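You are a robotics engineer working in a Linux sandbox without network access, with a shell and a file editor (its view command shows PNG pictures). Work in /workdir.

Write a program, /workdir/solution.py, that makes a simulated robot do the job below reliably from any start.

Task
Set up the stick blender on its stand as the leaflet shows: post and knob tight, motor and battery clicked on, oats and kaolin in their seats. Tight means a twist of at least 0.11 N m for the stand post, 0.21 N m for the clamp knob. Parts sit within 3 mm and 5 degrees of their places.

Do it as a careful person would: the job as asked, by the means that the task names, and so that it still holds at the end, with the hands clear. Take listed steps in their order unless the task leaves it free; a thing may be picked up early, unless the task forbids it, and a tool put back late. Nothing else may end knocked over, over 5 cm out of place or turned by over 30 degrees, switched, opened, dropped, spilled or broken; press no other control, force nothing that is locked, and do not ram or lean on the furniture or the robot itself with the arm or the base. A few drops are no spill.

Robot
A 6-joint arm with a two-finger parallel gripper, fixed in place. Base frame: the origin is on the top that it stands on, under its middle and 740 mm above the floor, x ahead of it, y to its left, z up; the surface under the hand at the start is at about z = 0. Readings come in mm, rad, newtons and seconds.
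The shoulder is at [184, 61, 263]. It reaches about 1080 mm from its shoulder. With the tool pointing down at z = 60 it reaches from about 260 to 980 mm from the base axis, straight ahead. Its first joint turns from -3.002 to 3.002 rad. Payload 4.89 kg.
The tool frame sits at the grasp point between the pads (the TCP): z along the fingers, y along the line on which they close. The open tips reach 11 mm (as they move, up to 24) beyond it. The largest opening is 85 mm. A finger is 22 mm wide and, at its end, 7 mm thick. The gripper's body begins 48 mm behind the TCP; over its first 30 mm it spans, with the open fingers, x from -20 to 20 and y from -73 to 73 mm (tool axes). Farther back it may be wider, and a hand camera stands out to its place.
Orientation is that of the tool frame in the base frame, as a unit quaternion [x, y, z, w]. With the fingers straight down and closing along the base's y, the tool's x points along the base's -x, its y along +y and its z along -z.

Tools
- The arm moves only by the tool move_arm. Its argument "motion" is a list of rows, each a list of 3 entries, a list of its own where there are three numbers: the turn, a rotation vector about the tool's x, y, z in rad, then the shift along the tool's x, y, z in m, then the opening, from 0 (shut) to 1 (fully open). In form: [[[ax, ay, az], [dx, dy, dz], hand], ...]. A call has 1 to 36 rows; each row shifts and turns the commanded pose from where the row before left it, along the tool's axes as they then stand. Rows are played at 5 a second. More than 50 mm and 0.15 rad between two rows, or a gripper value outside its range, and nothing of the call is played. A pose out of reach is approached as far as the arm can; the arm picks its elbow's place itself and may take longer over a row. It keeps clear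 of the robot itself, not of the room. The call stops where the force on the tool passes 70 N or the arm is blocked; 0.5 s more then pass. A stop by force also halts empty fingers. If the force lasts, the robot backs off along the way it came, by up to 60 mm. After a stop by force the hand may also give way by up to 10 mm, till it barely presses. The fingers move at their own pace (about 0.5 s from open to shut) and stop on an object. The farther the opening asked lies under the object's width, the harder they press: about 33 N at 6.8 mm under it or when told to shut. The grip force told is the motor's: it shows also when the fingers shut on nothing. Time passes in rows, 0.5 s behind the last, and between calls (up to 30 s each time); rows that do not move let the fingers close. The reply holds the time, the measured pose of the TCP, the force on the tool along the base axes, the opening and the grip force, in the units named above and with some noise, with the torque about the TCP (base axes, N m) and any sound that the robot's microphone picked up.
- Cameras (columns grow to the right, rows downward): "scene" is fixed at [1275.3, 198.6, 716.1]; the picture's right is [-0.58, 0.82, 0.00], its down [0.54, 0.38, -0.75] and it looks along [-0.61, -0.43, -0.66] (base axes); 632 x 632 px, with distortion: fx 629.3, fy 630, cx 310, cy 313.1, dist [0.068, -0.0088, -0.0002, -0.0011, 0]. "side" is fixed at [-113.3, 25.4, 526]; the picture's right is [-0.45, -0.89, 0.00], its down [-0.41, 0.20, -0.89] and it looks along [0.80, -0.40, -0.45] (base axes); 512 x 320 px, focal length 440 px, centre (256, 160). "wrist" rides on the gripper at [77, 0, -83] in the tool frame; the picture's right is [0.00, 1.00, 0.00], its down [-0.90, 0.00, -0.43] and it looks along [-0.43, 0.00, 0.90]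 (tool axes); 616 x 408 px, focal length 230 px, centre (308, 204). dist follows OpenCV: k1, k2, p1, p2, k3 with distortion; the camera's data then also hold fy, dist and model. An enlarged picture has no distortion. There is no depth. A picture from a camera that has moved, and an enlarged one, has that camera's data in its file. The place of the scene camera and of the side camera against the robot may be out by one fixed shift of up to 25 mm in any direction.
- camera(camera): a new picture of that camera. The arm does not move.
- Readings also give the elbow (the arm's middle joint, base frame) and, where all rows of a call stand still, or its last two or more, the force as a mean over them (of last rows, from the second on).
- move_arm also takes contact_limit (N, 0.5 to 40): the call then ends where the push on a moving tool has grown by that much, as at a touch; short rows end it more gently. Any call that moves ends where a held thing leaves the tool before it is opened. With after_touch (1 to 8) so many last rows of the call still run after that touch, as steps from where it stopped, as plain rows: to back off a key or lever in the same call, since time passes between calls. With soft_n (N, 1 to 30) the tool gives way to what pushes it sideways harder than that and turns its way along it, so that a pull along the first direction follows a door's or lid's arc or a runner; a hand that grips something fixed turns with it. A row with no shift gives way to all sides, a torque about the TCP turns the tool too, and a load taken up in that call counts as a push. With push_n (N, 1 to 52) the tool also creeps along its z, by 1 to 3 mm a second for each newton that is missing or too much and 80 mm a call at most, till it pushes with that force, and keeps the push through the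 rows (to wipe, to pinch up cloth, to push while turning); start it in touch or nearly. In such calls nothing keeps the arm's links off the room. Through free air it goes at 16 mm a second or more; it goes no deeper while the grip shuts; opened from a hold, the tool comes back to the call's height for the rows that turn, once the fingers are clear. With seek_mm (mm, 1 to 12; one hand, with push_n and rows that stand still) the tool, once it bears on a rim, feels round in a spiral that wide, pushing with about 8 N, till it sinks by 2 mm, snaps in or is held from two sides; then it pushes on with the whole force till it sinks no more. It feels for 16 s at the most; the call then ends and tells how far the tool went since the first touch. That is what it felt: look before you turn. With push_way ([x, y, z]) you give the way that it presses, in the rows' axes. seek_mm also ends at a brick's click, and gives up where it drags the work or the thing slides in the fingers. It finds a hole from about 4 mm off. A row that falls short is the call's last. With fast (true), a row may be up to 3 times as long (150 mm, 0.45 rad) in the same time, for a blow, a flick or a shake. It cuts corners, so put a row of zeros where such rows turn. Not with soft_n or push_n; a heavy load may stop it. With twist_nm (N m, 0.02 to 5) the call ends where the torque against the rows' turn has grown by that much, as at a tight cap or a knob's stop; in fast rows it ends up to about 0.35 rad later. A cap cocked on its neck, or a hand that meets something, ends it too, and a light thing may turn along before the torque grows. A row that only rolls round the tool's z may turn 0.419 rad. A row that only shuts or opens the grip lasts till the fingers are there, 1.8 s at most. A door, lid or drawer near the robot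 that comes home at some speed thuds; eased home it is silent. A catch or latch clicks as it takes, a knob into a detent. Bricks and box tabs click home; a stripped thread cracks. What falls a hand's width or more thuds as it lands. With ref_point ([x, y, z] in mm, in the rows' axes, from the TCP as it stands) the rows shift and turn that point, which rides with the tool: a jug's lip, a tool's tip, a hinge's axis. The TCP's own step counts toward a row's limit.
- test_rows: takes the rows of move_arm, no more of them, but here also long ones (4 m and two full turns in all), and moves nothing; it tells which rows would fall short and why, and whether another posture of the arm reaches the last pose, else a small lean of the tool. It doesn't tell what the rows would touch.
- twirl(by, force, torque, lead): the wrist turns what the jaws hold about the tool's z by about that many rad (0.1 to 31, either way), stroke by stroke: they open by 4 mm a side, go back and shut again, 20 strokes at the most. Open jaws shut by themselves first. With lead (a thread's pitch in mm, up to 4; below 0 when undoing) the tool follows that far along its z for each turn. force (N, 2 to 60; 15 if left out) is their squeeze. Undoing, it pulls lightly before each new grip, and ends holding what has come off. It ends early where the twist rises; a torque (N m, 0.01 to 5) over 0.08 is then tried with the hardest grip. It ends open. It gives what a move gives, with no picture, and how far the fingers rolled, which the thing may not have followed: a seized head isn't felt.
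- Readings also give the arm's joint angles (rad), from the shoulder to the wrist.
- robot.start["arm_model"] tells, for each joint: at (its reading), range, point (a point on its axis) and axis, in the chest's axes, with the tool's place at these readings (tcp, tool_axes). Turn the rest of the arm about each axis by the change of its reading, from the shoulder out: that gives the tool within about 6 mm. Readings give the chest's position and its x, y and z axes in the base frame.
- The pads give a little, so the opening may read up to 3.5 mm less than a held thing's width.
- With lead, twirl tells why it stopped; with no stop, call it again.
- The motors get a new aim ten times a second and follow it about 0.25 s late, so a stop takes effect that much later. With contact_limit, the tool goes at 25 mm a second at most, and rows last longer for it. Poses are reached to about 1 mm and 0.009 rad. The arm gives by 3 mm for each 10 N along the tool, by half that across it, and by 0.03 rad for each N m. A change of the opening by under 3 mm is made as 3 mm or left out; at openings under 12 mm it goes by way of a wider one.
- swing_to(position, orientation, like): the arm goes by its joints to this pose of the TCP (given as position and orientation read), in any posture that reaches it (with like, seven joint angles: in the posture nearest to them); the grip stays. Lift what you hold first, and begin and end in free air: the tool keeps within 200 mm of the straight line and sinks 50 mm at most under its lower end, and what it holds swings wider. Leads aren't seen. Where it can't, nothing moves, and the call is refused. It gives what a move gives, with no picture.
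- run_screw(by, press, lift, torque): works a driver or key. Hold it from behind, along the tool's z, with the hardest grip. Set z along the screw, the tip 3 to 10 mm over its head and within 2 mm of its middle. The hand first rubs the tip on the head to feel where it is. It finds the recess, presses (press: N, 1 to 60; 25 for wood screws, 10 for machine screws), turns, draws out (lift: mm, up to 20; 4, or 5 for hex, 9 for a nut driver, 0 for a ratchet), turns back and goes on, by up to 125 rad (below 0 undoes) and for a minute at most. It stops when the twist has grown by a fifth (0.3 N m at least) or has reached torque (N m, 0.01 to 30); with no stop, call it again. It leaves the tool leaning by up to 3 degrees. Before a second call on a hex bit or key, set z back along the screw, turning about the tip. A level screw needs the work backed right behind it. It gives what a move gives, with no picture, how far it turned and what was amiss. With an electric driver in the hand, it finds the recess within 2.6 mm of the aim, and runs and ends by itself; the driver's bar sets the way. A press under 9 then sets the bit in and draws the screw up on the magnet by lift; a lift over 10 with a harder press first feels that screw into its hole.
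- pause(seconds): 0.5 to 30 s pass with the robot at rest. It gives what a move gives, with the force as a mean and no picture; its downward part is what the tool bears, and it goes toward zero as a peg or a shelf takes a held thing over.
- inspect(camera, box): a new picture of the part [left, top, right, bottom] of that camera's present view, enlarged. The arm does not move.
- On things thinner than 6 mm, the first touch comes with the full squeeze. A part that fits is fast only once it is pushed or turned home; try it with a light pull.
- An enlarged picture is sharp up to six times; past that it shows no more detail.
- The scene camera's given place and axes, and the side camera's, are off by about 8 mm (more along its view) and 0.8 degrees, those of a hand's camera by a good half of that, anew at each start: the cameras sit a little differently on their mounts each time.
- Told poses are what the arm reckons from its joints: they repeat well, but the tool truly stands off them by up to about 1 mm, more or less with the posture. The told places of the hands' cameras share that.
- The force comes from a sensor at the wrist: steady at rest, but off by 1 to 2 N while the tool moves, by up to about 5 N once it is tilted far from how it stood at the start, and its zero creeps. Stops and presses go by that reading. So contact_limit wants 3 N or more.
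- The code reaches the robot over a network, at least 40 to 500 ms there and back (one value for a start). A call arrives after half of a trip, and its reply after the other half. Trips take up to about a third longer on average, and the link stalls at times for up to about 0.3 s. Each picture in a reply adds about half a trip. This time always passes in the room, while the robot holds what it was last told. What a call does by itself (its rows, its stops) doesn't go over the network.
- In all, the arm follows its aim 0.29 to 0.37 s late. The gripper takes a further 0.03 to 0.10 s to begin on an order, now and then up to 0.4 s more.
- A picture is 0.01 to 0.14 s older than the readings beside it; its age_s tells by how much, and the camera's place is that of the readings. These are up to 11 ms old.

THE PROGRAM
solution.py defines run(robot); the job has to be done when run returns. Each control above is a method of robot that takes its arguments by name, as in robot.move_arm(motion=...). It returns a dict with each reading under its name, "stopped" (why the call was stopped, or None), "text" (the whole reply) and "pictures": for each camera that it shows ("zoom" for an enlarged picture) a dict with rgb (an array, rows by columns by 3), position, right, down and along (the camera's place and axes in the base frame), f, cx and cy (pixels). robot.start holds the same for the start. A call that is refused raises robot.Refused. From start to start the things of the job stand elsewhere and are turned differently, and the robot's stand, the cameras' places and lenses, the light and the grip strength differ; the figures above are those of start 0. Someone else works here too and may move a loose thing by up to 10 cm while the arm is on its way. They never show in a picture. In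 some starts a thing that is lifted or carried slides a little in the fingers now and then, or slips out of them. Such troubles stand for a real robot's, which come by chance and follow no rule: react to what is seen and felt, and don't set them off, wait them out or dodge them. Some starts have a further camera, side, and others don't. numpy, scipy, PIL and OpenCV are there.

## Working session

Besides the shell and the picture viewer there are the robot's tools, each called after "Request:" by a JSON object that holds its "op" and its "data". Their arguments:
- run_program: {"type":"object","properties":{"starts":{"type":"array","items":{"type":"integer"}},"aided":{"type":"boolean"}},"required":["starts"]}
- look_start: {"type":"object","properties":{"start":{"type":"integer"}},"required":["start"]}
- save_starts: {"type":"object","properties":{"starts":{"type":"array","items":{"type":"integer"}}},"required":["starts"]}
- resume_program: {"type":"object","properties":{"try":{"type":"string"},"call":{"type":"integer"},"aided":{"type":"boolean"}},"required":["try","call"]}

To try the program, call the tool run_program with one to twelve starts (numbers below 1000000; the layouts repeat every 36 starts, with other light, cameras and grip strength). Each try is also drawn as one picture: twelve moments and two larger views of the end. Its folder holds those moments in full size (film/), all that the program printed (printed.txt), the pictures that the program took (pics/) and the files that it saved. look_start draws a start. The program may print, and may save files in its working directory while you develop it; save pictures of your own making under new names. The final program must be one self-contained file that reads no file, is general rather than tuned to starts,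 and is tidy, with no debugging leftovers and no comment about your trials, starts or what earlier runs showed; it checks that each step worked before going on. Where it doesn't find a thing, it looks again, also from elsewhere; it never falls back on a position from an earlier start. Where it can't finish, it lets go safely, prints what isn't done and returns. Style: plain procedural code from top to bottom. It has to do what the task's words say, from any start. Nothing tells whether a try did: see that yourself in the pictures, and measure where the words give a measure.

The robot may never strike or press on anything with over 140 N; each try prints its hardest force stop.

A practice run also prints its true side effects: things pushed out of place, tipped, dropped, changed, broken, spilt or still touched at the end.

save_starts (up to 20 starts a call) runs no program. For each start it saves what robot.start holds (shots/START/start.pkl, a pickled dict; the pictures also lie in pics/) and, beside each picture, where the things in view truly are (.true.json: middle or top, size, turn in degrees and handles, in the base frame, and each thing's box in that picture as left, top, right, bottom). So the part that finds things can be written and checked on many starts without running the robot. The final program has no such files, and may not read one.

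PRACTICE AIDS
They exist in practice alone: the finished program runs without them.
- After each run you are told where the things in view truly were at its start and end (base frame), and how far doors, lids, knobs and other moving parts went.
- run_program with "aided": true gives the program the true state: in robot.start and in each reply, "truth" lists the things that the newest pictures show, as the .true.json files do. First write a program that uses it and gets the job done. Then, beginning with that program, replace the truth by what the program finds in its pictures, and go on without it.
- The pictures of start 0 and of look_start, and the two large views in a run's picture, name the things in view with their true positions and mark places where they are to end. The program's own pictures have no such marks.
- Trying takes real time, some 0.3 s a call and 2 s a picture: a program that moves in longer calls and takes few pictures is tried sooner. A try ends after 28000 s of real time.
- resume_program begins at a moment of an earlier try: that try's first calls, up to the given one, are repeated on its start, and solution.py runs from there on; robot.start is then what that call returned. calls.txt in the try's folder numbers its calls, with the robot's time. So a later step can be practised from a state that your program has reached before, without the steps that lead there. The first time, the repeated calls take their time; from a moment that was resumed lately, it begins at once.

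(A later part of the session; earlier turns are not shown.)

```bash
cd /workdir; cat src/a_head.py src/b_room.py src/c_move.py
```

```text
"""Sets up the stick blender on its stand, in the order of the leaflet.

Lengths are in mm, angles in rad, poses are 4 x 4 matrices in the base frame.
A part's own frame has its origin in the middle of its foot and z along its axis.
"""
import itertools

import cv2
import numpy as np
from scipy.optimize import least_squares
from scipy.spatial.transform import Rotation

# ---------------------------------------------------------------- the robot

SHOULDER = np.array([60.0, 0.0, 263.0])
UPPER_ARM, FOREARM, WRIST_SIDE, WRIST_OUT, TOOL_LENGTH = 425.0, 392.2, 134.0, 99.8, 242.1
ARM_RADIUS = 46.0
JOINT_LOW = np.array([-2.06, -1.2, 0.07, -0.6, 0.4, -2.95])
JOINT_HIGH = np.array([1.9, 1.9, 2.74, 4.4, 2.74, 2.95])
CAMERA_AT = np.array([76.9, 0.0, -82.3])
CAMERA_AXES = np.array([[0.0, -0.90259, -0.43051], [1.0, 0.0, 0.0], [0.0, -0.43051, 0.90259]])
FULL_OPENING = 85.0

# ---------------------------------------------------------------- the parts

# Outlines of the turned parts from foot to top: radius, height, whether a line shows there.
OUTLINES = {
    "post": [(16, 0, 1), (16, 6, 1), (11, 6, 1), (11, 148.7, 1), (7, 148.7, 1), (7, 160.5, 1),
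             (5.5, 162.5, 0), (3.9, 162.5, 0), (3.9, 172, 0), (2, 176, 0)],
    "shaft": [(28, 0.5, 1), (28, 10, 0), (26.3, 17, 0), (21.5, 28, 0), (11.3, 41, 0), (7, 50, 0), (7, 124, 0),
              (17, 139.5, 0), (17, 164, 1), (15, 166, 1), (11, 166, 1), (11, 177, 1), (8, 180, 1)],
    "lid": [(49, 0, 0), (49, 6.5, 0), (58, 6.5, 0), (58, 9.5, 1), (24, 11.5, 1), (24, 34, 1), (18.4, 34, 1)],
    "knob": [(11, 0, 0), (11, 5.5, 0), (16.8, 5.5, 1), (16.6, 18.5, 1), (9, 20.5, 0), (2, 21, 0)],
    "motor": [(23, 0, 1), (23, 15.2, 1), (23, 70.2, 1), (22.8, 104.3, 1), (12, 104.3, 1), (12, 112.6, 1), (9.7, 116, 1)],
    "battery": [(23, 0, 1), (23, 11.7, 1), (23, 29.6, 1), (23, 33.7, 1), (23, 39.5, 1), (20, 44, 1)],
    "oats": [(23.5, 1, 1), (23.5, 43, 0), (24.1, 43, 1), (24, 54.7, 1)],
    "kaolin": [(23.5, 1, 1), (23.5, 43, 0), (24.1, 43, 1), (24, 54.7, 1)],
}
# Half of the jug's rim from the spout's tip to where it turns into a circle; the handle is at +x.
SPOUT = [(-100.8, 0), (-98.7, 3.7), (-94.1, 5.7), (-85, 7.7), (-75.1, 11.2), (-65.3, 17.3), (-54.9, 25.9), (-44.8, 34.8),
         (-34.8, 42.2), (-25, 47.8), (-13.8, 51.8)]
HANDLE = [(56, 0, 113.6), (75, 0, 113.6), (82.3, 0, 109), (84.3, 0, 100), (86.1, 0, 84), (80.7, 0, 43)]
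JUG_RIM, JUG_WALL, JUG_FOOT, JUG_HEIGHT = 53.7, 51.0, 41.7, 120.4
HOLDER_SPAN, HOLDER_HEIGHT = 85.0, 14.0
PLATE_HALF, PLATE_TOP, RING_TOP = (117.5, 85.0), 16.0, 24.0
JUG_SEAT, STUD, OATS_SEAT, KAOLIN_SEAT = (-57.6, -25.0), (-57.6, 60.0), (80.6, -36.0), (80.6, 46.1)

# Upright cylinders that enclose each part: x, y, radius, bottom, top.
HULLS = {
    "post": [(0, 0, 16, 0, 6), (0, 0, 11, 0, 149), (0, 0, 7, 149, 163), (0, 0, 4, 163, 176)],
    "jug": [(0, 0, 48, 0, 60), (0, 0, 54, 60, 120), (-52, 0, 22, 70, 120), (-84, 0, 17, 100, 120),
            (66, 0, 12, 98, 116), (85, 0, 8, 40, 112)],
    "shaft": [(0, 0, 28, 0, 28), (0, 0, 20, 28, 46), (0, 0, 7, 46, 125), (0, 0, 17, 125, 164), (0, 0, 11, 164, 180)],
    "lid": [(0, 0, 58, 0, 11), (0, 0, 24, 11, 34)],
    "holder": [(0, 0, 26, 0, 14), (0, 35, 9, 0, 14), (0, 48, 9, 0, 14), (0, 61, 9, 0, 14), (0, 85, 15.5, 0, 14)],
    "knob": [(0, 0, 17, 0, 21)],
    "motor": [(0, 0, 23, 0, 104), (0, 0, 11.5, 104, 116)],
    "battery": [(0, 0, 23, 0, 44)],
    "oats": [(0, 0, 24, 0, 55)],
    "kaolin": [(0, 0, 24, 0, 55)],
}
HEIGHTS = {"base": 200.0, "leaflet": 400.0, **{name: max(piece[4] for piece in hull) for name, hull in HULLS.items()}, "holder": 120.0}

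# Where the parts are held: width, the height of the pads' aim with how far the TCP stays behind it, height of the middle.
WIDTHS = {"post": 22, "jug": 4, "shaft": 34, "lid": 48, "holder": 18, "knob": 33.5, "motor": 46, "battery": 46,
          "oats": 48, "kaolin": 48}
GRIP_HEIGHTS = {"post": (136, 0), "shaft": (153, 3), "lid": (24, 12), "knob": (12, 14), "motor": (82, 0), "battery": (28, 3),
                "oats": (36, 3), "kaolin": (36, 3)}
MIDDLES = {"post": 84, "shaft": 150, "lid": 24, "knob": 12, "motor": 48, "battery": 24, "oats": 30, "kaolin": 30}
TILTS = (-40, -30, -20, -15, -10, -5, 0, 5, 10, 15, 20, 30, 40)
# How far from its middle a long part may be held to be set down elsewhere.
ASIDE = {"post": (-40, 0, 40), "motor": (-18, 0, 8)}

# The leaflet's steps: where on the base each part ends and how high, from how far above it is brought in,
# and how far above its seat it is still free.
STEPS = {
    "post": (STUD, 16.0, 35, 18), "jug": (JUG_SEAT, 16.0, 25, 12), "shaft": (JUG_SEAT, 20.0, 135, 6),
    "lid": (JUG_SEAT, 130.0, 85, 74), "holder": (JUG_SEAT, 164.2, 48, 40), "knob": (STUD, 178.5, 28, 16),
    "motor": (JUG_SEAT, 186.0, 30, 16), "battery": (JUG_SEAT, 290.5, 27, 15),
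    "oats": (OATS_SEAT, 16.0, 22, 10), "kaolin": (KAOLIN_SEAT, 16.0, 22, 10),
}
# Screwed parts: the twist aimed at and the least that will do (N m), how it grows for each rad, the thread's length.
# The post gets more than the knob, which would else turn it on and take the holder along.
THREADS = {"post": (0.33, 0.17, 0.2, 3.5), "knob": (0.265, 0.245, 0.6, 7.0)}
PITCH = 1.25
# Parts that click on, and how high over their seats they rest before that.
CLICKED = {"motor": 9.0, "battery": 6.0}
UNDER = {"lid": "shaft", "holder": "shaft", "motor": "shaft", "battery": "motor"}
# The motor's buttons lie along its x, at these heights.
BUTTON_RADIUS, BUTTON_HEIGHTS = 24.0, (78.0, 93.0)
BACK_OFF, NEAR, LIFT, TALLEST = 75.0, 32.0, 40.0, 182.0
UP = np.array([0.0, 0.0, 1.0])

# Colours as brightness, redness and yellowness against the table's wood: their middles and spreads.
COLOURS = {
    "wood": ((-0.1, 0, 0), (0.7, 0.055, 0.085)), "blue": ((-0.15, -0.58, -0.48), (0.6, 0.2, 0.1)),
    "teal": ((-0.3, -0.35, -0.3), (0.6, 0.12, 0.07)), "green": ((-0.9, -0.62, -0.27), (1.2, 0.35, 0.11)),
    "red": ((-0.6, 0.75, -0.18), (0.9, 0.4, 0.2)), "gold": ((-0.45, 0.08, 0.5), (0.6, 0.12, 0.28)),
    "white": ((0.3, -0.12, -0.23), (0.36, 0.06, 0.07)), "black": ((-1.4, -0.12, -0.24), (0.9, 0.12, 0.17)),
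    "grey": ((0, -0.1, -0.2), (0.6, 0.08, 0.1)), "misty": ((-0.05, -0.06, -0.19), (0.3, 0.045, 0.065)),
}
# The colours of a standing part, in rings: middle, radius, height, colour and weight (below 0 where it must not show).
TOP_COLOURS = {
    "base": [((10, 0), 0, 16, "teal", 0.05), ((10, 60), 12, 16, "teal", 0.1), ((20, -65), 12, 16, "teal", 0.1),
             ((-100, 60), 12, 16, "teal", 0.1), (JUG_SEAT, 28, 16, "teal", 0.2), (JUG_SEAT, 47, 24, "black", 0.25),
             (OATS_SEAT, 27, 24, "gold", 0.1), (OATS_SEAT, 27, 24, "teal", -0.1), (KAOLIN_SEAT, 27, 24, "white", 0.2),
             ((0, 100), 8, 16, "teal", -0.1), ((0, -100), 8, 16, "teal", -0.1)],
    "lid": [((0, 0), 48, 8, "blue", 1), ((0, 0), 68, 8, "blue", -1)],
    "knob": [((0, 0), 11, 16, "red", 1), ((0, 0), 26, 16, "red", -1)],
    "oats": [((0, 0), 17, 56, "gold", 1), ((0, 0), 34, 56, "gold", -1)],
    "kaolin": [((0, 0), 17, 56, "white", 1), ((0, 0), 34, 56, "white", -1)],
    "battery": [((0, 0), 0, 44, "black", 0.3), ((0, 0), 16, 44, "black", 0.7), ((0, 0), 34, 44, "black", -1)],
    "motor": [((0, 0), 18, 104, "black", 0.6), ((0, 0), 0, 112, "gold", 0.2), ((0, 0), 0, 40, "odd", 0.2),
              ((0, 0), 34, 104, "black", -0.6)],
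    "holder": [((0, 0), 22, 8, "black", 0.5), ((0, 46), 3, 8, "black", 0.25), ((0, HOLDER_SPAN), 11, 8, "black", 0.25),
               ((0, 0), 0, 8, "black", -0.3), ((22, 50), 3, 8, "black", -0.25), ((-22, 50), 3, 8, "black", -0.25)],
    "shaft": [((0, 0), 4, 176, "black", 0.6), ((0, 0), 22, 176, "black", -0.6), ((0, 0), 14, 8, "odd", 0.3),
              ((0, 0), 0, 144, "odd", 0.1), ((0, 0), 0, 80, "odd", 0.1), ((0, 0), 45, 0, "odd", -0.2)],
    "post": [((0, 0), 12, 8, "odd", 0.4), ((0, 0), 4, 64, "odd", 0.15), ((0, 0), 4, 120, "odd", 0.15),
             ((0, 0), 4, 152, "odd", 0.3), ((0, 0), 28, 8, "odd", -0.55), ((0, 0), 24, 152, "odd", -0.4)],
    "jug": [((0, 0), 30, 0, "misty", 0.6), ((0, 0), 25, 48, "misty", 0.2), ((0, 0), 25, 96, "misty", 0.2),
            ((0, 0), 58, 0, "wood", 0.3), ((0, 0), 58, 0, "misty", -0.3)],
}
# The colours along a lying part: height and colour.
SIDE_COLOURS = {
    "post": [(height, "odd") for height in (4, 25, 50, 75, 100, 125, 145, 158)],
    "motor": [(7, "green"), (30, "odd"), (55, "odd"), (79, "black"), (96, "black")],
    "shaft": [(8, "odd"), (25, "odd"), (70, "odd"), (105, "odd"), (150, "odd"), (173, "black")],
    "battery": [(6, "green"), (20, "black"), (38, "black")],
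    "knob": [(8, "red"), (16, "red")],
    "oats": [(10, "odd"), (30, "odd"), (49, "gold")],
    "kaolin": [(10, "odd"), (30, "odd"), (49, "white")],
}

# What the program knows while it runs.
state = {}


# ---------------------------------------------------------------- poses

def unit(v):
    return v / np.maximum(np.linalg.norm(v, axis=-1, keepdims=True), 1e-12)


def pose(shift=(0, 0, 0), turn=(0, 0, 0)):
    """The pose with this origin and rotation vector; either may be a list of them."""
    shift, turn = np.broadcast_arrays(np.asarray(shift, float), np.asarray(turn, float))
    T = np.zeros(shift.shape[:-1] + (4, 4))
    T[..., :3, :3] = Rotation.from_rotvec(turn.reshape(-1, 3).copy()).as_matrix().reshape(shift.shape + (3,))
    T[..., :3, 3] = shift
    T[..., 3, 3] = 1
    return T


def spin(angle):
    return pose(turn=np.asarray(angle, float)[..., None] * UP)


def raised(T, height):
    return pose(np.asarray(height, float)[..., None] * UP) @ T


def inverse(T):
    return np.linalg.inv(T)


def carry(T, points):
    """Points of the frame T in its parent frame."""
    return np.asarray(points, float) @ np.swapaxes(T[..., :3, :3], -1, -2) + T[..., None, :3, 3]


def turn_of(T):
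    return Rotation.from_matrix(T[..., :3, :3]).as_rotvec()


def heading(T):
    return np.arctan2(T[1, 0], T[0, 0])


def lean(T):
    return np.arccos(np.clip(T[2, 2], -1, 1))


def upright(T):
    return lean(T) < 0.3


def lying(name):
    """The pose of a turned part that has rolled onto its side, with its middle over the origin."""
    outline = np.array(OUTLINES[name], float)
    tilts = np.radians(np.arange(50, 130, 0.1))
    depth = (outline[:, :1] * np.sin(tilts) - (outline[:, 1:2] - MIDDLES[name]) * np.cos(tilts)).max(0)
    dips = np.flatnonzero((depth[1:-1] <= depth[:-2]) & (depth[1:-1] <= depth[2:])) + 1
    best = dips[np.abs(tilts[dips] - np.pi / 2).argmin()]
    return pose((0, 0, depth[best]), (0, tilts[best], 0)) @ pose((0, 0, -MIDDLES[name]))


def wrap(angle):
    return (angle + np.pi) % (2 * np.pi) - np.pi


def grid(*axes):
    return np.array(list(itertools.product(*axes)), float)


# A leaflet's frame has its origin in the middle of its lower edge and y toward its back; the board leans back.
LEAFLET_HALF, LEAFLET_SLOPE = np.array([211.0, 152.5]), 1.058
LEAFLET_BOARD = pose(turn=(LEAFLET_SLOPE, 0, 0)) @ pose((0, LEAFLET_HALF[1], 0))


# ---------------------------------------------------------------- the arm's geometry

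def arm_points(q):
    """Elbow, first wrist joint, sideways direction and outward direction of the wrist for joint angles q."""
    swing, shoulder, elbow, wrist = (q[..., k, None] for k in range(4))
    ahead = np.cos(swing) * (1, 0, 0) + np.sin(swing) * (0, 1, 0)
    at_elbow = SHOULDER + UPPER_ARM * (ahead * np.sin(shoulder) + UP * np.cos(shoulder))
    at_wrist = at_elbow + FOREARM * (ahead * np.sin(shoulder + elbow) + UP * np.cos(shoulder + elbow))
    pitch = wrist - shoulder - elbow
    return at_elbow, at_wrist, np.cross(UP, ahead), ahead * np.cos(pitch) + UP * np.sin(pitch)


def tool_at(q):
    _, at_wrist, side, out = arm_points(q)
    z = np.cross(side, out) * np.sin(q[..., 4, None]) + side * np.cos(q[..., 4, None])
    x = np.cross(out, z) * np.sin(q[..., 5, None]) - out * np.cos(q[..., 5, None])
    T = pose(at_wrist + WRIST_SIDE * side + WRIST_OUT * out + TOOL_LENGTH * z)
    T[..., :3, :3] = np.stack([x, np.cross(z, x), z], -1)
    return T


def joints_for(T):
    """Joint angles for tool poses, elbow up, and whether they lie in the usable range."""
    x, z = T[..., :3, 0], T[..., :3, 2]
    centre = T[..., :3, 3] - TOOL_LENGTH * z - SHOULDER
    away = np.maximum(np.hypot(centre[..., 0], centre[..., 1]), WRIST_SIDE)
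    swing = np.arctan2(centre[..., 1], centre[..., 0]) - np.arcsin(WRIST_SIDE / away)
    ahead = np.stack([np.cos(swing), np.sin(swing), 0 * swing], -1)
    side = np.cross(UP, ahead)
    out = unit(np.cross(z, side))
    wrist = centre - WRIST_OUT * out
    far, high = (wrist * ahead).sum(-1), wrist[..., 2]
    bend = np.clip((far ** 2 + high ** 2 - UPPER_ARM ** 2 - FOREARM ** 2) / (2 * UPPER_ARM * FOREARM), -1, 1)
    elbow = np.arccos(bend)
    shoulder = np.arctan2(far, high) - np.arctan2(FOREARM * np.sin(elbow), UPPER_ARM + FOREARM * bend)
    q = np.stack([swing, shoulder, elbow, np.arctan2(out[..., 2], (out * ahead).sum(-1)) + shoulder + elbow,
                  np.arccos(np.clip((z * side).sum(-1), -1, 1)),
                  np.arctan2((x * np.cross(out, z)).sum(-1), -(x * out).sum(-1))], -1)
    return q, ((q > JOINT_LOW) & (q < JOINT_HIGH)).all(-1)


def tip_reach(width):
    """How far the finger tips stand beyond the TCP at this opening."""
    return np.sqrt(57.15 ** 2 - (width / 2 - 5.2) ** 2) - 32.8


def finger_balls(width, tip):
    """Balls (x, y, z, radius) that fill the two fingers in the tool frame."""
    half = width / 2
    rows = [(7.5, half + 3.5, tip - 3.5, 4), (0, half + 3.5, tip - 3.5, 4), (6.5, half + 4.5, tip - 12, 5.5),
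            (5.5, half + 7, tip - 22, 7), (5, half + 9, tip - 34, 9.5), (4, half + 13, tip - 47, 13)]
    return np.unique([(a * x, b * y, z, r) for x, y, z, r in rows for a in (-1, 1) for b in (-1, 1)], axis=0)


def hand_balls(width):
    """Balls that fill the gripper behind its fingers, with the camera."""
    half = width / 2
    rows = [(0, 0.7 * half + 24, -50, 20), (0, 0.25 * half + 42, -76, 22), (0, 16, -68, 20), (0, 0, -68, 20),
            (0, 0, -105, 42), (0, 0, -140, 44), (0, 0, -180, 45), (80, 0, -90, 25), (54, 0, -108, 14), (-43, 0, -108, 18)]
    return np.unique([(x, b * y, z, r) for x, y, z, r in rows for b in (-1, 1)], axis=0)


def tool_balls(width, shut_to=None):
    """The whole gripper at this opening; with shut_to, its tips as far out as they get while they close."""
    return np.vstack([finger_balls(width, tip_reach(width if shut_to is None else shut_to)), hand_balls(width)])


def part_balls(name, T):
    """Balls that fill a part at the pose T."""
    balls = []
    for x, y, radius, bottom, top in HULLS[name]:
        size = min(radius, (top - bottom) / 2, 18.0)
        count = 1 if radius - size < 3 else int(np.clip(4 * radius / size, 6, 14))
        ring = (radius - size if count > 1 else 0) * np.exp(2j * np.pi * np.arange(count) / count)
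        for z in np.linspace(bottom + size, top - size, int(np.ceil((top - bottom - 2 * size) / (1.5 * size))) + 1):
            balls += [(x + k.real, y + k.imag, z, size if count > 1 else min(radius, size + 2)) for k in ring]
    balls = np.array(balls)
    return np.c_[carry(T, balls[:, :3]), balls[:, 3]]


def loaded_balls(width):
    """The gripper with what it holds."""
    return np.vstack([tool_balls(width)] + [part_balls(*held) for held in [state["held"]] if held])


# ---------------------------------------------------------------- free room

def box(T, size):
    """A box of this size round the origin of T."""
    return inverse(T), np.asarray(size, float) / 2


def cylinders_of(name, T):
    return [(carry(T, [(x, y, (bottom + top) / 2)])[0], T[:3, 2], radius, (top - bottom) / 2)
            for x, y, radius, bottom, top in HULLS[name]]


def room(without=()):
    """The boxes and cylinders of all that stands about; while a part's place is unknown, it may stand anywhere."""
    boxes = [box(pose((30, -25, 60)), (300, 400, 90)), box(pose((-85, -160, 500)), (70, 70, 1000))] + state["fixtures"]
    if state["unknown"] and "unknown" not in without:
        boxes.append(box(pose(), (4000, 4000, 2 * TALLEST)))
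    cylinders = list(state["clutter"])
    for name, T in state["poses"].items():
        if name == "base" and name not in without:
            boxes.append(box(T @ pose((0, 0, RING_TOP / 2)), (2 * PLATE_HALF[0], 2 * PLATE_HALF[1], RING_TOP)))
        elif name not in without:
            cylinders += cylinders_of(name, T)
    return boxes, cylinders


def distance(points, things):
    """From each point to the nearest of these things; below zero inside one."""
    flat = points.reshape(-1, 3).astype(np.float32)
    nearest = np.full(len(flat), 1e4, np.float32)
    boxes, cylinders = things
    for T, half in boxes:
        out = np.abs(flat @ np.float32(T[:3, :3].T) + np.float32(T[:3, 3])) - np.float32(half)
        deepest = np.maximum(np.maximum(out[:, 0], out[:, 1]), out[:, 2])
        out = np.maximum(out, 0)
        nearest = np.minimum(nearest, np.sqrt(np.einsum("ij,ij->i", out, out)) + np.minimum(deepest, 0))
    for middle, axis, radius, half in cylinders:
        off = flat - np.float32(middle)
        along = off @ np.float32(axis)
        side = np.sqrt(np.maximum(np.einsum("ij,ij->i", off, off) - along ** 2, 0)) - np.float32(radius)
        end = np.abs(along) - np.float32(half)
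        nearest = np.minimum(nearest, np.hypot(np.maximum(side, 0), np.maximum(end, 0)) + np.minimum(np.maximum(side, end), 0))
    return nearest.reshape(points.shape[:-1])


def near(things, points, reach):
    """Those of the things that may come within reach of the points."""
    low, high = points.reshape(-1, 3).min(0) - reach, points.reshape(-1, 3).max(0) + reach
    return things[0], [piece for piece in things[1]
                       if np.linalg.norm(piece[0] - np.clip(piece[0], low, high)) < np.hypot(piece[2], piece[3])]


def clearance(tools, balls, things, wide_floor=False):
    """The least gap that hand, load and arm leave at each tool pose; -1000 where the arm can't take it.

    With wide_floor, the finger tips' gap to the table, whose height is well known, counts tenfold.
    """
    q, usable = joints_for(tools)
    gaps = np.full(usable.shape, -1000.0)
    if not usable.any():
        return gaps
    tools, (elbow, wrist, side, out) = tools[usable], arm_points(q[usable])
    hand = carry(tools, balls[:, :3])
    centre = wrist + WRIST_SIDE * side + WRIST_OUT * out
    arm = np.stack([centre + far * tools[:, :3, 2] for far in (-20, 20)] + [centre - far * out for far in (40, 80, 120)]
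                   + [wrist + far * side for far in (-15, 30, 75)]
                   + [wrist + 7 * side + share * (elbow - wrist) for share in np.linspace(0.1, 1, 10)], 1)
    floor = hand[..., 2] - balls[:, 3]
    if wide_floor:
        floor = np.where(balls[:, 3] < 8, 10 * (floor - 1), floor - 3)
    least = np.minimum(distance(hand, near(things, hand, 90)) - balls[:, 3], floor)
    least = np.minimum(least.min(1), np.minimum(distance(arm, near(things, arm, 110)), arm[..., 2] - 15).min(1) - ARM_RADIUS)
    for start, end, radius in ((wrist, elbow, 52), (SHOULDER + 138 * side, elbow + 138 * side, 72),
                               (0 * side + SHOULDER, 0 * side + SHOULDER - 160 * UP, 80)):
        off, link = hand - start[:, None], (end - start)[:, None]
        share = np.clip((off * link).sum(-1, keepdims=True) / (link * link).sum(-1, keepdims=True), 0, 1)
        least = np.minimum(least, (np.linalg.norm(off - share * link, axis=-1) - balls[:, 3]).min(1) - radius + 10)
    gaps[usable] = least
    return gaps


# ---------------------------------------------------------------- moving the arm

class Trouble(Exception):
    """A step did not go as planned."""


class Stuck(Exception):
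    """The job can't go on."""


def take_in(reply):
    """Notes the readings of a reply."""
    state["reply"] = reply
    state["tool"] = pose(reply["position"], Rotation.from_quat(reply["orientation"]).as_rotvec())
    return reply


def straight(start, end, step=45.0, angle=0.14):
    """Tool poses along the straight way from start to end, a row apart."""
    turn, shift = turn_of(inverse(start) @ end), end[:3, 3] - start[:3, 3]
    count = max(1, int(np.ceil(max(np.linalg.norm(shift) / step, np.linalg.norm(turn) / angle) - 1e-6)))
    share = np.arange(1, count + 1)[:, None] / count
    return pose(share * shift) @ start @ pose(turn=share * turn)


def swung(start, end):
    """Tool poses along the way on which all joints turn evenly, a row apart."""
    first, last = joints_for(np.array([start, end]))[0]
    fine = tool_at(first + np.linspace(0, 1, 241)[:, None] * (last - first))
    steps = inverse(fine[:-1]) @ fine[1:]
    length = np.r_[0, np.cumsum(np.maximum(np.linalg.norm(steps[:, :3, 3], axis=1) / 44,
                                           np.linalg.norm(turn_of(steps), axis=1) / 0.135))]
    share = np.interp(np.linspace(0, length[-1], max(1, int(np.ceil(length[-1]))) + 1)[1:], length, np.linspace(0, 1, 241))
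    return tool_at(first + share[:, None] * (last - first))


def rows_for(way):
    steps = inverse(np.concatenate([[state["aim"]], way[:-1]])) @ way
    opening = float(np.clip(state["opening"] / FULL_OPENING, 0, 1))
    return [[turn.tolist(), (step[:3, 3] / 1000).tolist(), opening] for turn, step in zip(turn_of(steps), steps)]


def holding():
    """Whether the fingers still stand as wide as the part that they were shut on."""
    name = state["held"][0]
    return state["reply"]["grip_width"] > WIDTHS[name] - (2 if name == "jug" else 5)


def follow(way, rest=0, **options):
    """Plays the tool poses and then rests for some rows; True if the whole way was gone."""
    way = np.concatenate([way] + [way[-1:]] * rest)
    for first in range(0, len(way), 36):
        piece = way[first:first + 36]
        reply = take_in(state["robot"].move_arm(motion=rows_for(piece), **options))
        cut_short = bool(reply["stopped"]) or "out of reach" in reply["text"]
        state["aim"] = state["tool"] if cut_short or "push_n" in options else piece[-1]
        if state["held"] and ("left the tool" in reply["text"] or not holding()):
            raise Trouble(f"the {state['held'][0]} has left the fingers")
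        if cut_short:
            return False
    return True


def move(target, step=45.0, rest=0, **options):
    return follow(straight(state["aim"], target, step), rest, **options)


def settle(target, point=(0, 0, 0)):
    """Goes to the target and makes up for what a point that rides with the tool stays off its place."""
    move(target, rest=2)
    for _ in range(3):
        off = (carry(target, [point]) - carry(state["tool"], [point]))[0]
        if np.linalg.norm(off) < 0.35:
            return
        if np.linalg.norm(off) > 5:
            raise Trouble("the arm does not get to its aim")
        move(pose(off) @ state["aim"], rest=2)


def set_opening(width, rest=0):
    state["opening"] = width
    follow(np.array([state["aim"]]), rest)
    return state["reply"]["grip_width"]


def open_wide():
    """Takes the empty fingers out of the camera's sight, if there is room for it."""
    if not state["held"] and state["opening"] < FULL_OPENING:
        if clearance(state["tool"][None], tool_balls(FULL_OPENING), room(without=("unknown",)))[0] > 8:
            set_opening(FULL_OPENING, rest=1)


def aloft(T, height, radius):
    """The pose T lifted to this height and drawn in to where the arm holds it with ease."""
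    T = raised(T, max(height - T[2, 3], 0))
    outward = unit((T[:3, 3] - SHOULDER) * (1, 1, 0))
    away = (T[:3, 3] - SHOULDER) @ outward
    shifts = min(away, radius) - away + np.array(sorted(np.arange(-300, 301, 15), key=abs))
    options = pose(shifts[:, None] * outward) @ T
    q, usable = joints_for(options)
    usable &= (q[:, 2] > 0.3) & (q[:, 2] < 2.55)
    return options[usable.argmax()] if usable.any() else T


def joined(stops, vias, later):
    """The way along straight lines through the stops, by the joints through the vias, and straight through the later stops."""
    middle = stops[-1:] + vias + later[:1]
    return np.concatenate([straight(a, b) for a, b in zip(stops, stops[1:])] + [swung(a, b) for a, b in zip(middle, middle[1:])]
                          + [straight(a, b) for a, b in zip(later, later[1:])])


def plain_ways(start, goal, height):
    """Ways that go up to about this height, across and down, the shortest first."""
    ways = [swung(start, goal)]
    for more, radius in ((20, 2000), (90, 2000), (170, 2000), (260, 2000), (40, 700), (150, 620), (270, 560)):
        for leave, arrive in itertools.product((0, 90), repeat=2):
            first, last = start @ pose((0, 0, -leave)), goal @ pose((0, 0, -arrive))
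            stops = [start] + [first] * bool(leave) + [aloft(first, height + more, radius)]
            later = [aloft(last, height + more, radius)] + [last] * bool(arrive) + [goal]
            if joints_for(np.array(stops[1:] + later))[1].all():
                ways.append(joined(stops, [], later))
    return sorted(ways, key=len)


def climb(T, height, balls, things):
    """Stops by which the hand gets as near as it can to this height: back along the tool, then up, on a slant if need be."""
    here, exits = clearance(T[None], balls, things)[0], [(0.0, [T])]
    for back, (east, north) in itertools.product((0, 45, 90), grid((0, -0.35, 0.35), (0, -0.35, 0.35))):
        first = T @ pose((0, 0, -back))
        rises = np.linspace(0, max(height - first[2, 3], 1), 20)
        way = np.concatenate([T @ pose(np.linspace(0, -back, 6)[:, None] * UP), pose(rises[:, None] * (east, north, 1)) @ first])
        gaps = clearance(way, balls, things)
        count = np.cumprod((gaps > min(here - 2, 6)) & (joints_for(way)[0][:, 2] > 0.15)).sum()
        if count > 6:
            exits.append((way[count - 1, 2, 3] + 2 * np.minimum(gaps[:count], 40).mean() - 0.1 * back - 20 * np.hypot(east, north),
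                          [T, first, way[count - 1]]))
    return max(exits, key=lambda choice: choice[0])[1]


def detours(start, goal, height, balls, things):
    """Ways through a posture high over the table, the shortest first."""
    stops, later = climb(start, height, balls, things), climb(goal, height, balls, things)[::-1]
    first, last = joints_for(np.array([stops[-1], later[0]]))[0]
    chance = np.random.default_rng(0)
    q = first + chance.uniform(0, 1, (600, 6)) * (last - first) + chance.normal(0, 0.4, (600, 6))
    vias = tool_at(q)
    keep = (clearance(vias, balls, things) > 40) & (vias[:, 2, 3] > height) & (np.abs(joints_for(vias)[0] - q).max(1) < 1e-3)
    length = np.linalg.norm(q - first, axis=1) + np.linalg.norm(q - last, axis=1)
    yield joined(stops, [], later)
    for via in vias[keep][np.argsort(length[keep])[:40]]:
        yield joined(stops, [via], later)


def route(start, goal, balls, things):
    """A way through free air from start to goal, over the top of all that may have been moved; or None."""
    ends = clearance(np.array([start, goal]), balls, things)
    height = TALLEST + max((T[2, 3] - carry(T, balls[:, :3])[:, 2] + balls[:, 3]).max() for T in (start, goal))
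    best, best_margin = None, -1e9
    for ways, enough in ((plain_ways(start, goal, height), 0), (detours(start, goal, height + 20, balls, things), -15)):
        for way in ways if best_margin < -15 else ():
            whole = np.concatenate([[start], way])
            if np.abs(np.diff(joints_for(whole)[0], axis=0)).max() > 0.6:
                continue
            dense = np.stack([(2 * whole[:-1] + whole[1:]) / 3, (whole[:-1] + 2 * whole[1:]) / 3, whole[1:]], 1).reshape(-1, 4, 4)
            dense[:, :3, :3] = Rotation.from_matrix(dense[:, :3, :3]).as_matrix()
            gaps = clearance(dense, balls, things)
            gone, left = (np.linalg.norm(dense[:, :3, 3] - T[:3, 3], axis=1) for T in (start, goal))
            least = np.minimum(np.minimum(ends[0] - 2 + 0.1 * gone, ends[1] - 2 + 0.1 * left), 6)
            wanted = np.minimum(np.minimum(ends[0] - 2 + 0.3 * gone, ends[1] - 2 + 0.3 * left), 42)
            between = np.min([np.linalg.norm(dense[:, :2, 3] - T[:2, 3], axis=1) for T in (start, goal)], 0) > 60
            low = (carry(dense[between], balls[:, :3])[..., 2] - balls[:, 3] < TALLEST).any()
            margin = min((gaps - wanted).min(), 0) - 6 * low
            if (gaps >= np.maximum(least, -200)).all() and margin > best_margin:
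                best, best_margin = way, margin
            if best_margin >= enough:
                break
    return best


def travel(goal, rest=2, insist=True):
    """Takes the hand, and what it holds, through free air to the goal; False if there is no way."""
    state["aim"] = state["tool"]
    way = route(state["tool"], goal, loaded_balls(state["reply"]["grip_width"]), room(without=("unknown",)))
    if way is None and insist:
        raise Trouble("there is no free way for the arm")
    if way is not None and not follow(way, rest):
        raise Trouble("the arm was stopped on its way")
    return way is not None
```

```bash
cd /workdir; cat src/g_plan.py src/h_hand.py
```

```text
# ---------------------------------------------------------------- choosing a grip

def grips_for(name, for_seat):
    """Tool poses in the part's frame that hold it, and how unwelcome each is."""
    down = pose(turn=(0, np.pi, 0))
    if name == "jug":
        angle, tilt, flip = grid(np.radians([-95, -80, -65, -50, -35, 35, 50, 65, 80, 95]),
                                 np.radians(np.arange(-50, 51, 10)), (0, np.pi)).T
        wall = spin(angle - np.pi / 2) @ pose((0, JUG_WALL, JUG_HEIGHT), (-(JUG_WALL - JUG_FOOT) / JUG_HEIGHT, 0, 0))
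        grips = wall @ pose((0, 0, -12)) @ pose(turn=tilt[:, None] * (0, 1, 0)) @ down @ pose((0, 0, -6)) @ spin(flip)
        return grips, 12 * np.abs(tilt) + 2 * np.abs(np.abs(angle) - 1.2)
    if name == "holder":
        tilt, back, flip, aside = grid(np.radians(np.arange(-40, 41, 10)), (19, 21, 23.5, 26), (0, np.pi), (-5, 0, 8)).T
        grips = pose((0, 46, HOLDER_HEIGHT / 2) + aside[:, None] * (0, 1, 0), (0, 0, np.pi / 2)) @ pose(turn=tilt[:, None] * (0, 1, 0))
        return grips @ down @ spin(flip) @ pose(-back[:, None] * UP), 12 * np.abs(tilt) + 0.8 * back + 0.5 * np.abs(aside)
    height, back = GRIP_HEIGHTS[name]
    angles = np.radians(np.arange(0, 360, 15))
    if for_seat:
        if name == "motor":
            angles = np.radians([-30, -15, 0, 15, 30, 150, 165, 180, 195, 210])
        angle, tilt, back, aside = grid(angles, np.radians(TILTS), (back, back + 3, back + 6), [0]).T
        cost = (40 if name in THREADS else 12) * np.abs(tilt) + 0.8 * back
    else:
        height = MIDDLES[name]
        angle, tilt, back, aside = grid(angles, np.radians(np.arange(-135, 136, 15)), np.arange(0, 19, 3), ASIDE.get(name, [0])).T
        cost = 2 * np.abs(tilt) + 0.5 * back + 0.2 * np.abs(aside)
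    grips = raised(spin(angle), height + aside) @ pose(turn=tilt[:, None] * (0, 1, 0)) @ down @ pose(-back[:, None] * UP)
    palm = hand_balls(WIDTHS[name])
    free = (distance(carry(grips, palm[:, :3]), ([], cylinders_of(name, np.eye(4)))) - palm[:, 3]).min(1) > 1
    return grips[free], cost[free]


def open_for(name):
    return WIDTHS[name] + 15


def cost_at(tools, name, rise, things, spare=0.0):
    """How unwelcome it is to take or leave the part at these tool poses; infinite where it can't be done with spare mm to spare."""
    balls = tool_balls(open_for(name), WIDTHS[name])
    cost = np.zeros(len(tools))
    for back, height, least in ((0, 0, -1.0), (BACK_OFF, 0, 2.0), (0, rise, 2.0), (BACK_OFF / 3, 0, 0.0),
                                (2 * BACK_OFF / 3, 0, 1.0), (0, rise / 2, 0.0)):
        left = np.isfinite(cost)
        there = raised(tools[left] @ pose((0, 0, -back)), height)
        gaps = clearance(there, balls, things, wide_floor=True)
        q = joints_for(there)[0]
        play = np.minimum(q - JOINT_LOW, JOINT_HIGH - q)
        strain = np.maximum((0.1, 0.1, 0.4, 0.2, 0.3, 0.55) - play, 0) @ (12, 12, 12, 8, 8, 4) + 0.05 * np.abs(q[:, 5])
        doable = (gaps > least + spare) & (play > max(spare, 0) * np.array([0.004, 0.01, 0.05, 0.02, 0.02, 0.02])).all(1)
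        cost[left] += np.where(doable, 0.2 * np.maximum(20 - gaps, 0) + 0.6 * np.maximum(6 - gaps, 0) + strain, np.inf)
    return cost


def plan_carry(name, places, dislike, rise, for_seat, spare=2.0, without=()):
    """The best grip that takes the part and leaves it at one of the places, and that place; or None."""
    T, things = state["poses"][name], room(without=(name, *without))
    if for_seat and name == "motor" and not upright(T):
        return None
    grips, cost = grips_for(name, for_seat)
    tools = T @ grips
    cost = cost + 10 * np.abs(tools[:, 2, 1]) * (name != "jug") + 4 * np.arccos(np.clip(-tools[:, 2, 2], -1, 1)) ** 2
    cost = cost + cost_at(tools, name, LIFT, things, spare)
    order = np.argsort(cost)[:np.isfinite(cost).sum()]
    best, plan = np.inf, None
    for first in range(0, len(order), 16):
        batch = order[first:first + 16]
        if cost[batch[0]] >= best - 2:
            break
        tools = (places[:, None] @ grips[batch]).reshape(-1, 4, 4)
        total = cost_at(tools, name, rise, things, 2.0) + 4 * np.arccos(np.clip(-tools[:, 2, 2], -1, 1)) ** 2
        total = total.reshape(len(places), -1) + dislike[:, None] + cost[batch]
        place, grip = np.unravel_index(total.argmin(), total.shape)
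        if total[place, grip] < best:
            best, plan = total[place, grip], (grips[batch[grip]], places[place])
    return plan


def free_places(name, T):
    """Places to stand the part, which is at T, on the bare table in easy reach, and how unwelcome each is."""
    spots = np.c_[grid(np.arange(-900, 901, 20), np.arange(-900, 901, 20)), np.zeros(91 * 91)]
    away = np.linalg.norm(spots[:, :2] - SHOULDER[:2], axis=1)
    inside = inside_table(spots)
    keep = (away > 420) & (away < 800) & (inside > 80) & (np.linalg.norm(spots - state["poses"]["base"][:3, 3], axis=1) < 600)
    spots, away, inside = spots[keep], away[keep], inside[keep]
    things = room(without=(name, "unknown"))
    gaps = np.minimum(distance(spots + 15 * UP, things), distance(spots + 120 * UP, things) - 30)
    girth = max(np.hypot(x, y) + radius for x, y, radius, *_ in HULLS[name])
    score = np.minimum(gaps - girth, 90) - 0.15 * np.abs(away - 620) + 0.3 * np.minimum(inside, 190) - 1000 * (gaps < girth + 15)
    score -= 0.08 * np.linalg.norm(spots[:, :2] - T[:2, 3], axis=1)
    chosen = []
    while len(chosen) < 6 and score.max() > -500:
        chosen.append(spots[score.argmax()])
        score[np.linalg.norm(spots - chosen[-1], axis=1) < 80] = -1000
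    rank, angle = grid(range(len(chosen)), np.radians(np.arange(0, 360, 30))).reshape(-1, 2).T
    return pose(np.reshape(chosen, (-1, 3))[rank.astype(int)]) @ spin(angle), 0.7 * rank


def plan_seat(name, spare):
    places = places_for(name)
    return plan_carry(name, places, np.zeros(len(places)), STEPS[name][2], True, spare)


def leads_on(name, T):
    """Whether the part could be taken from the pose T to its seat, or else be stood up."""
    kept, state["poses"][name] = state["poses"][name], T
    plan = plan_seat(name, 2.0) if upright(T) else plan_carry(name, *free_places(name, T), LIFT, False)
    state["poses"][name] = kept
    return plan is not None


def plan_halt(name, spare, due=False, without=()):
    """A grip and a free place on the table for the part; if it is due, a place from which it gets on."""
    T = state["poses"][name]
    spots, dislike = free_places(name, T)
    rests = [np.eye(4)] + [lying(name) @ spin(np.arctan2(-T[2, 1], -T[2, 0])) for _ in range(name in SIDE_COLOURS)]
    for rest in rests:
        tried = np.zeros(len(spots))
        for _ in range(10):
            plan = plan_carry(name, spots @ rest, dislike + tried, LIFT, False, spare, without)
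            if plan is None:
                break
            if not due or leads_on(name, plan[1]):
                return plan
            tried += 30 * (np.abs(spots @ rest - plan[1])[:, :3, :3].max((1, 2)) < 0.3) + 3 * (np.abs(spots @ rest - plan[1])[:, :2, 3].max(1) < 1)
    return None


def plan_take(name):
    """What to do to get the part: which part to take, its grip, and the place to set it down if it can't go straight on."""
    balls = part_balls(name, state["poses"][name])[:, :3]
    gaps = {other: distance(balls, ([], cylinders_of(other, T))).min() for other, T in state["poses"].items()
            if other not in (name, "base", *state["done"])}
    neighbours = sorted((other for other in gaps if gaps[other] < 130), key=gaps.get)
    for spare in (2.0, -2.0, -6.0):
        plan = plan_seat(name, spare)
        if plan:
            return name, plan[0], None
        plan = plan_halt(name, spare, due=True)
        if plan:
            return name, *plan
        for other, without in [(other, [other]) for other in neighbours] + [(other, neighbours) for other in neighbours]:
            plan = plan_halt(name, spare, without=without) and plan_halt(other, spare)
            if plan:
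                return other, *plan
    raise Trouble(f"there is no way to take the {name}")


# ---------------------------------------------------------------- taking and leaving a part

def in_hand(leeway=6.0):
    """Measures how the part sits in the fingers; True if it is there."""
    name, held = state["held"]
    if not holding():
        return False
    view = look(corners_of(name, state["tool"] @ held), 10 + leeway)
    T, pivot = view["tool"] @ held, view["tool"] @ pose(turn=(0, np.arctan2(held[0, 2], held[2, 2]), 0))
    steps = np.linspace(-1, 1, 7)
    search = grid(leeway * steps, [0], leeway * steps, [0], leeway / 60 * steps, [0])
    loose = 0.03 * (name in ("jug", "holder"))
    if name == "jug":
        search = grid(leeway / 2 * steps[::2], [0], leeway / 2 * steps[::2], [0], leeway / 90 * steps, 0.18 * steps)
    stayed = fit(name, T, [view], pivot, (0.5, loose * 15, 0.5, loose / 3, 0, loose / 3), blur=1.0)
    slid = fit(name, T, [view], pivot, (leeway / 2, 0.5 + 30 * loose, leeway / 2, 0.003 + loose, leeway / 120, 3 * loose),
               search, blur=max(leeway / 3, 1.5))
    T, share = slid if slid[1] > stayed[1] + (-0.04 if name == "jug" else 0.04) else stayed
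    if share > 0.3:
        state["held"] = name, inverse(view["tool"]) @ T
    return share > 0.3 or (leeway < 10 and in_hand(18.0))


def check_hold():
    if not in_hand():
        raise Trouble(f"the {state['held'][0]} slipped in the fingers")


def find_buttons():
    """Looks round the standing motor till its buttons show, and turns its frame toward them."""
    T, views, toward = state["poses"]["motor"], [], None
    angles = np.radians(np.arange(0, 360, 2))
    outward = np.c_[np.cos(angles), np.sin(angles), 0 * angles]
    for _ in range(7):
        go_to_see("motor", T, 260, views if toward is None else (), toward, steep=0.5)
        views.append(look(corners_of("motor", T), 25))
        T, share = on_table("motor", T, views[-1:], 6)
        if share < 0.3:
            return
        tones, sight = tones_of(views[-1]), unit((views[-1]["at"] - T[:3, 3]) * (1, 1, 0))
        green = np.mean([likeness(sample(tones, pixels(views[-1], T[:3, 3] + BUTTON_RADIUS * outward + (height + off) * UP), np.nan), "green")
                         for height in BUTTON_HEIGHTS for off in (-2, 0, 2)], 0)
        green = np.where((outward @ sight > 0.3) & (green > 0.4), green, 0)
        if green.sum() > 3:
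            toward = unit(green @ outward)
            state["poses"]["motor"] = pose(T[:3, 3]) @ spin(np.arctan2(toward[1], toward[0]))
            if toward @ sight > 0.85 or len(views) > 1 and views[-2].get("buttons"):
                return
            views[-1]["buttons"] = True
    if toward is None:
        raise Trouble("the motor's buttons are not to be seen")


def still_there(name, leeway):
    """Measures a loose part again; True if it is within leeway mm of where it was."""
    before = state["poses"][name]
    T, share = on_table(name, before, [look(corners_of(name, before), 13 + leeway)], leeway)
    if share > (0.28 if name == "jug" else 0.4):
        state["poses"][name] = T
    return state["poses"][name] is T


def approach(name, grip):
    """Takes the open hand right before the grip, with the part in view all along; False if the part has moved."""
    before = cost_at((state["poses"][name] @ grip)[None], name, LIFT, room(without=(name,)))[0]
    set_opening(open_for(name))
    travel(state["poses"][name] @ grip @ pose((0, 0, -BACK_OFF)), rest=3)
    if still_there(name, 12):
        tool = state["poses"][name] @ grip
        if not np.isfinite(cost_at(tool[None], name, LIFT, room(without=(name,)), 0.0 if np.isfinite(before) else -8.0)[0]):
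            return False
        move(tool @ pose((0, 0, -BACK_OFF)))
        if move(tool @ pose((0, 0, -NEAR)), 5.0, rest=2, contact_limit=4) and still_there(name, 3):
            return True
        move(tool @ pose((0, 0, -BACK_OFF)), 15.0)
    search_for(name)
    return False


def grasp(name, grip):
    """Goes in along the fingers, shuts them on the part and lifts it."""
    tool = state["poses"][name] @ grip
    settle(tool @ pose((0, 0, -NEAR)))
    if not move(state["aim"] @ pose((0, 0, NEAR)), 4.0, rest=2, contact_limit=4):
        move(tool @ pose((0, 0, -BACK_OFF)), 15.0)
        raise Trouble(f"the hand met something on its way to the {name}")
    set_opening(WIDTHS[name] + 8)
    width = set_opening(max(WIDTHS[name] - 12, 0), rest=2)
    if not WIDTHS[name] - (2 if name == "jug" else 5) < width < WIDTHS[name] + 6:
        let_go(name)
        search_for(name)
        raise Trouble(f"the fingers missed the {name}")
    off = inverse(state["tool"]) @ tool
    state["held"] = name, pose(off[:3, 3] * (1, 0, 1), turn_of(off) * (0, 1, 0)) @ inverse(grip)
    del state["poses"][name]
    start = state["aim"]
    if not move(raised(start, LIFT), 5.0, rest=2, contact_limit=9):
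        move(start, 5.0)
        let_go(name)
        raise Trouble(f"the {name} does not come up")
    check_hold()


def held_pose():
    return state["tool"] @ state["held"][1]


def let_go(name):
    """Opens the fingers and draws them back, leaning the hand where the arm is at full stretch."""
    if state["held"]:
        state["poses"][name] = held_pose()
        state["held"] = None
    state["aim"] = state["tool"]
    set_opening(open_for(name), rest=2)
    back = state["aim"] @ pose((0, 0, -BACK_OFF))
    hinge = pose(back[:3, 3]) @ spin(bearing_of(back[:3, 3]))
    goals = hinge @ pose(turn=np.arange(0, 0.3, 0.04)[:, None] * (0, -1, 0)) @ inverse(hinge) @ back
    move(goals[(joints_for(goals)[0][:, 2] > 0.2).argmax()], 15.0, rest=2)
    open_wide()


def height_over(place):
    return held_pose()[2, 3] - place[2, 3]


def lower(place, rise, free=6.0, expected=0.0):
    """Takes the held part down till it touches, which should be about expected mm over its place."""
    tool = place @ inverse(state["held"][1])
    move(raised(tool, rise))
    if move(raised(tool, free), 4.0, contact_limit=4):
        settle(raised(tool, free), state["held"][1][:3, 3])
        left = free if free < 20 else 6
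        if free < 20 or move(raised(state["aim"], left - free), 2.0, contact_limit=4):
            move(raised(state["aim"], -9 - left), 1.0, contact_limit=4)
    if abs(height_over(place) - expected) > 2.5:
        in_hand()
    if height_over(place) < -5:
        move(raised(tool, rise), 5.0)
        raise Trouble(f"the {state['held'][0]} finds nothing to stand on")


def set_down(preferred=None):
    """Stands the held part on the table, at the preferred place if there is a way to it."""
    name, held = state["held"]
    places, dislike = free_places(name, held_pose())
    cost = cost_at(places @ inverse(held), name, LIFT, room(without=("unknown",))) + dislike
    choice = list(places[np.argsort(cost)[:min(np.isfinite(cost).sum(), 12)]])
    for place in choice if preferred is None else [preferred] + choice:
        if travel(raised(place, LIFT) @ inverse(held), rest=3, insist=False):
            check_hold()
            lower(place, LIFT)
            if height_over(place) > 4:
                move(raised(state["aim"], LIFT), 10.0)
                raise Trouble(f"the {name} met something on its way to the table")
            let_go(name)
            state["poses"][name] = place
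            return
    raise Trouble(f"there is no room to put the {name} down")


def put_down_anyhow():
    """Lowers what the hand holds, as it hangs, onto a free spot till it touches, and lets go."""
    name = state["held"][0]
    balls = part_balls(name, held_pose())
    lowest = (balls[:, 2] - balls[:, 3]).min()
    for place in free_places(name, held_pose())[0][::12]:
        shift = (place[:3, 3] - balls[:, :3].mean(0)) * (1, 1, 0) + (70 - lowest) * UP
        if travel(pose(shift) @ state["tool"], insist=False):
            break
    move(raised(state["tool"], -state["tool"][2, 3]), 3.0, contact_limit=4)
    let_go(name)


def take(name):
    """Takes the part with a grip that suits its seat; sets it, or what is in the way, down elsewhere first if need be."""
    for _ in range(9):
        if name == "motor" and upright(state["poses"][name]):
            find_buttons()
        part, grip, halt = plan_take(name)
        if approach(part, grip):
            grasp(part, grip)
            if halt is None:
                return
            set_down(halt)
    raise Trouble(f"the {name} could not be taken")
```

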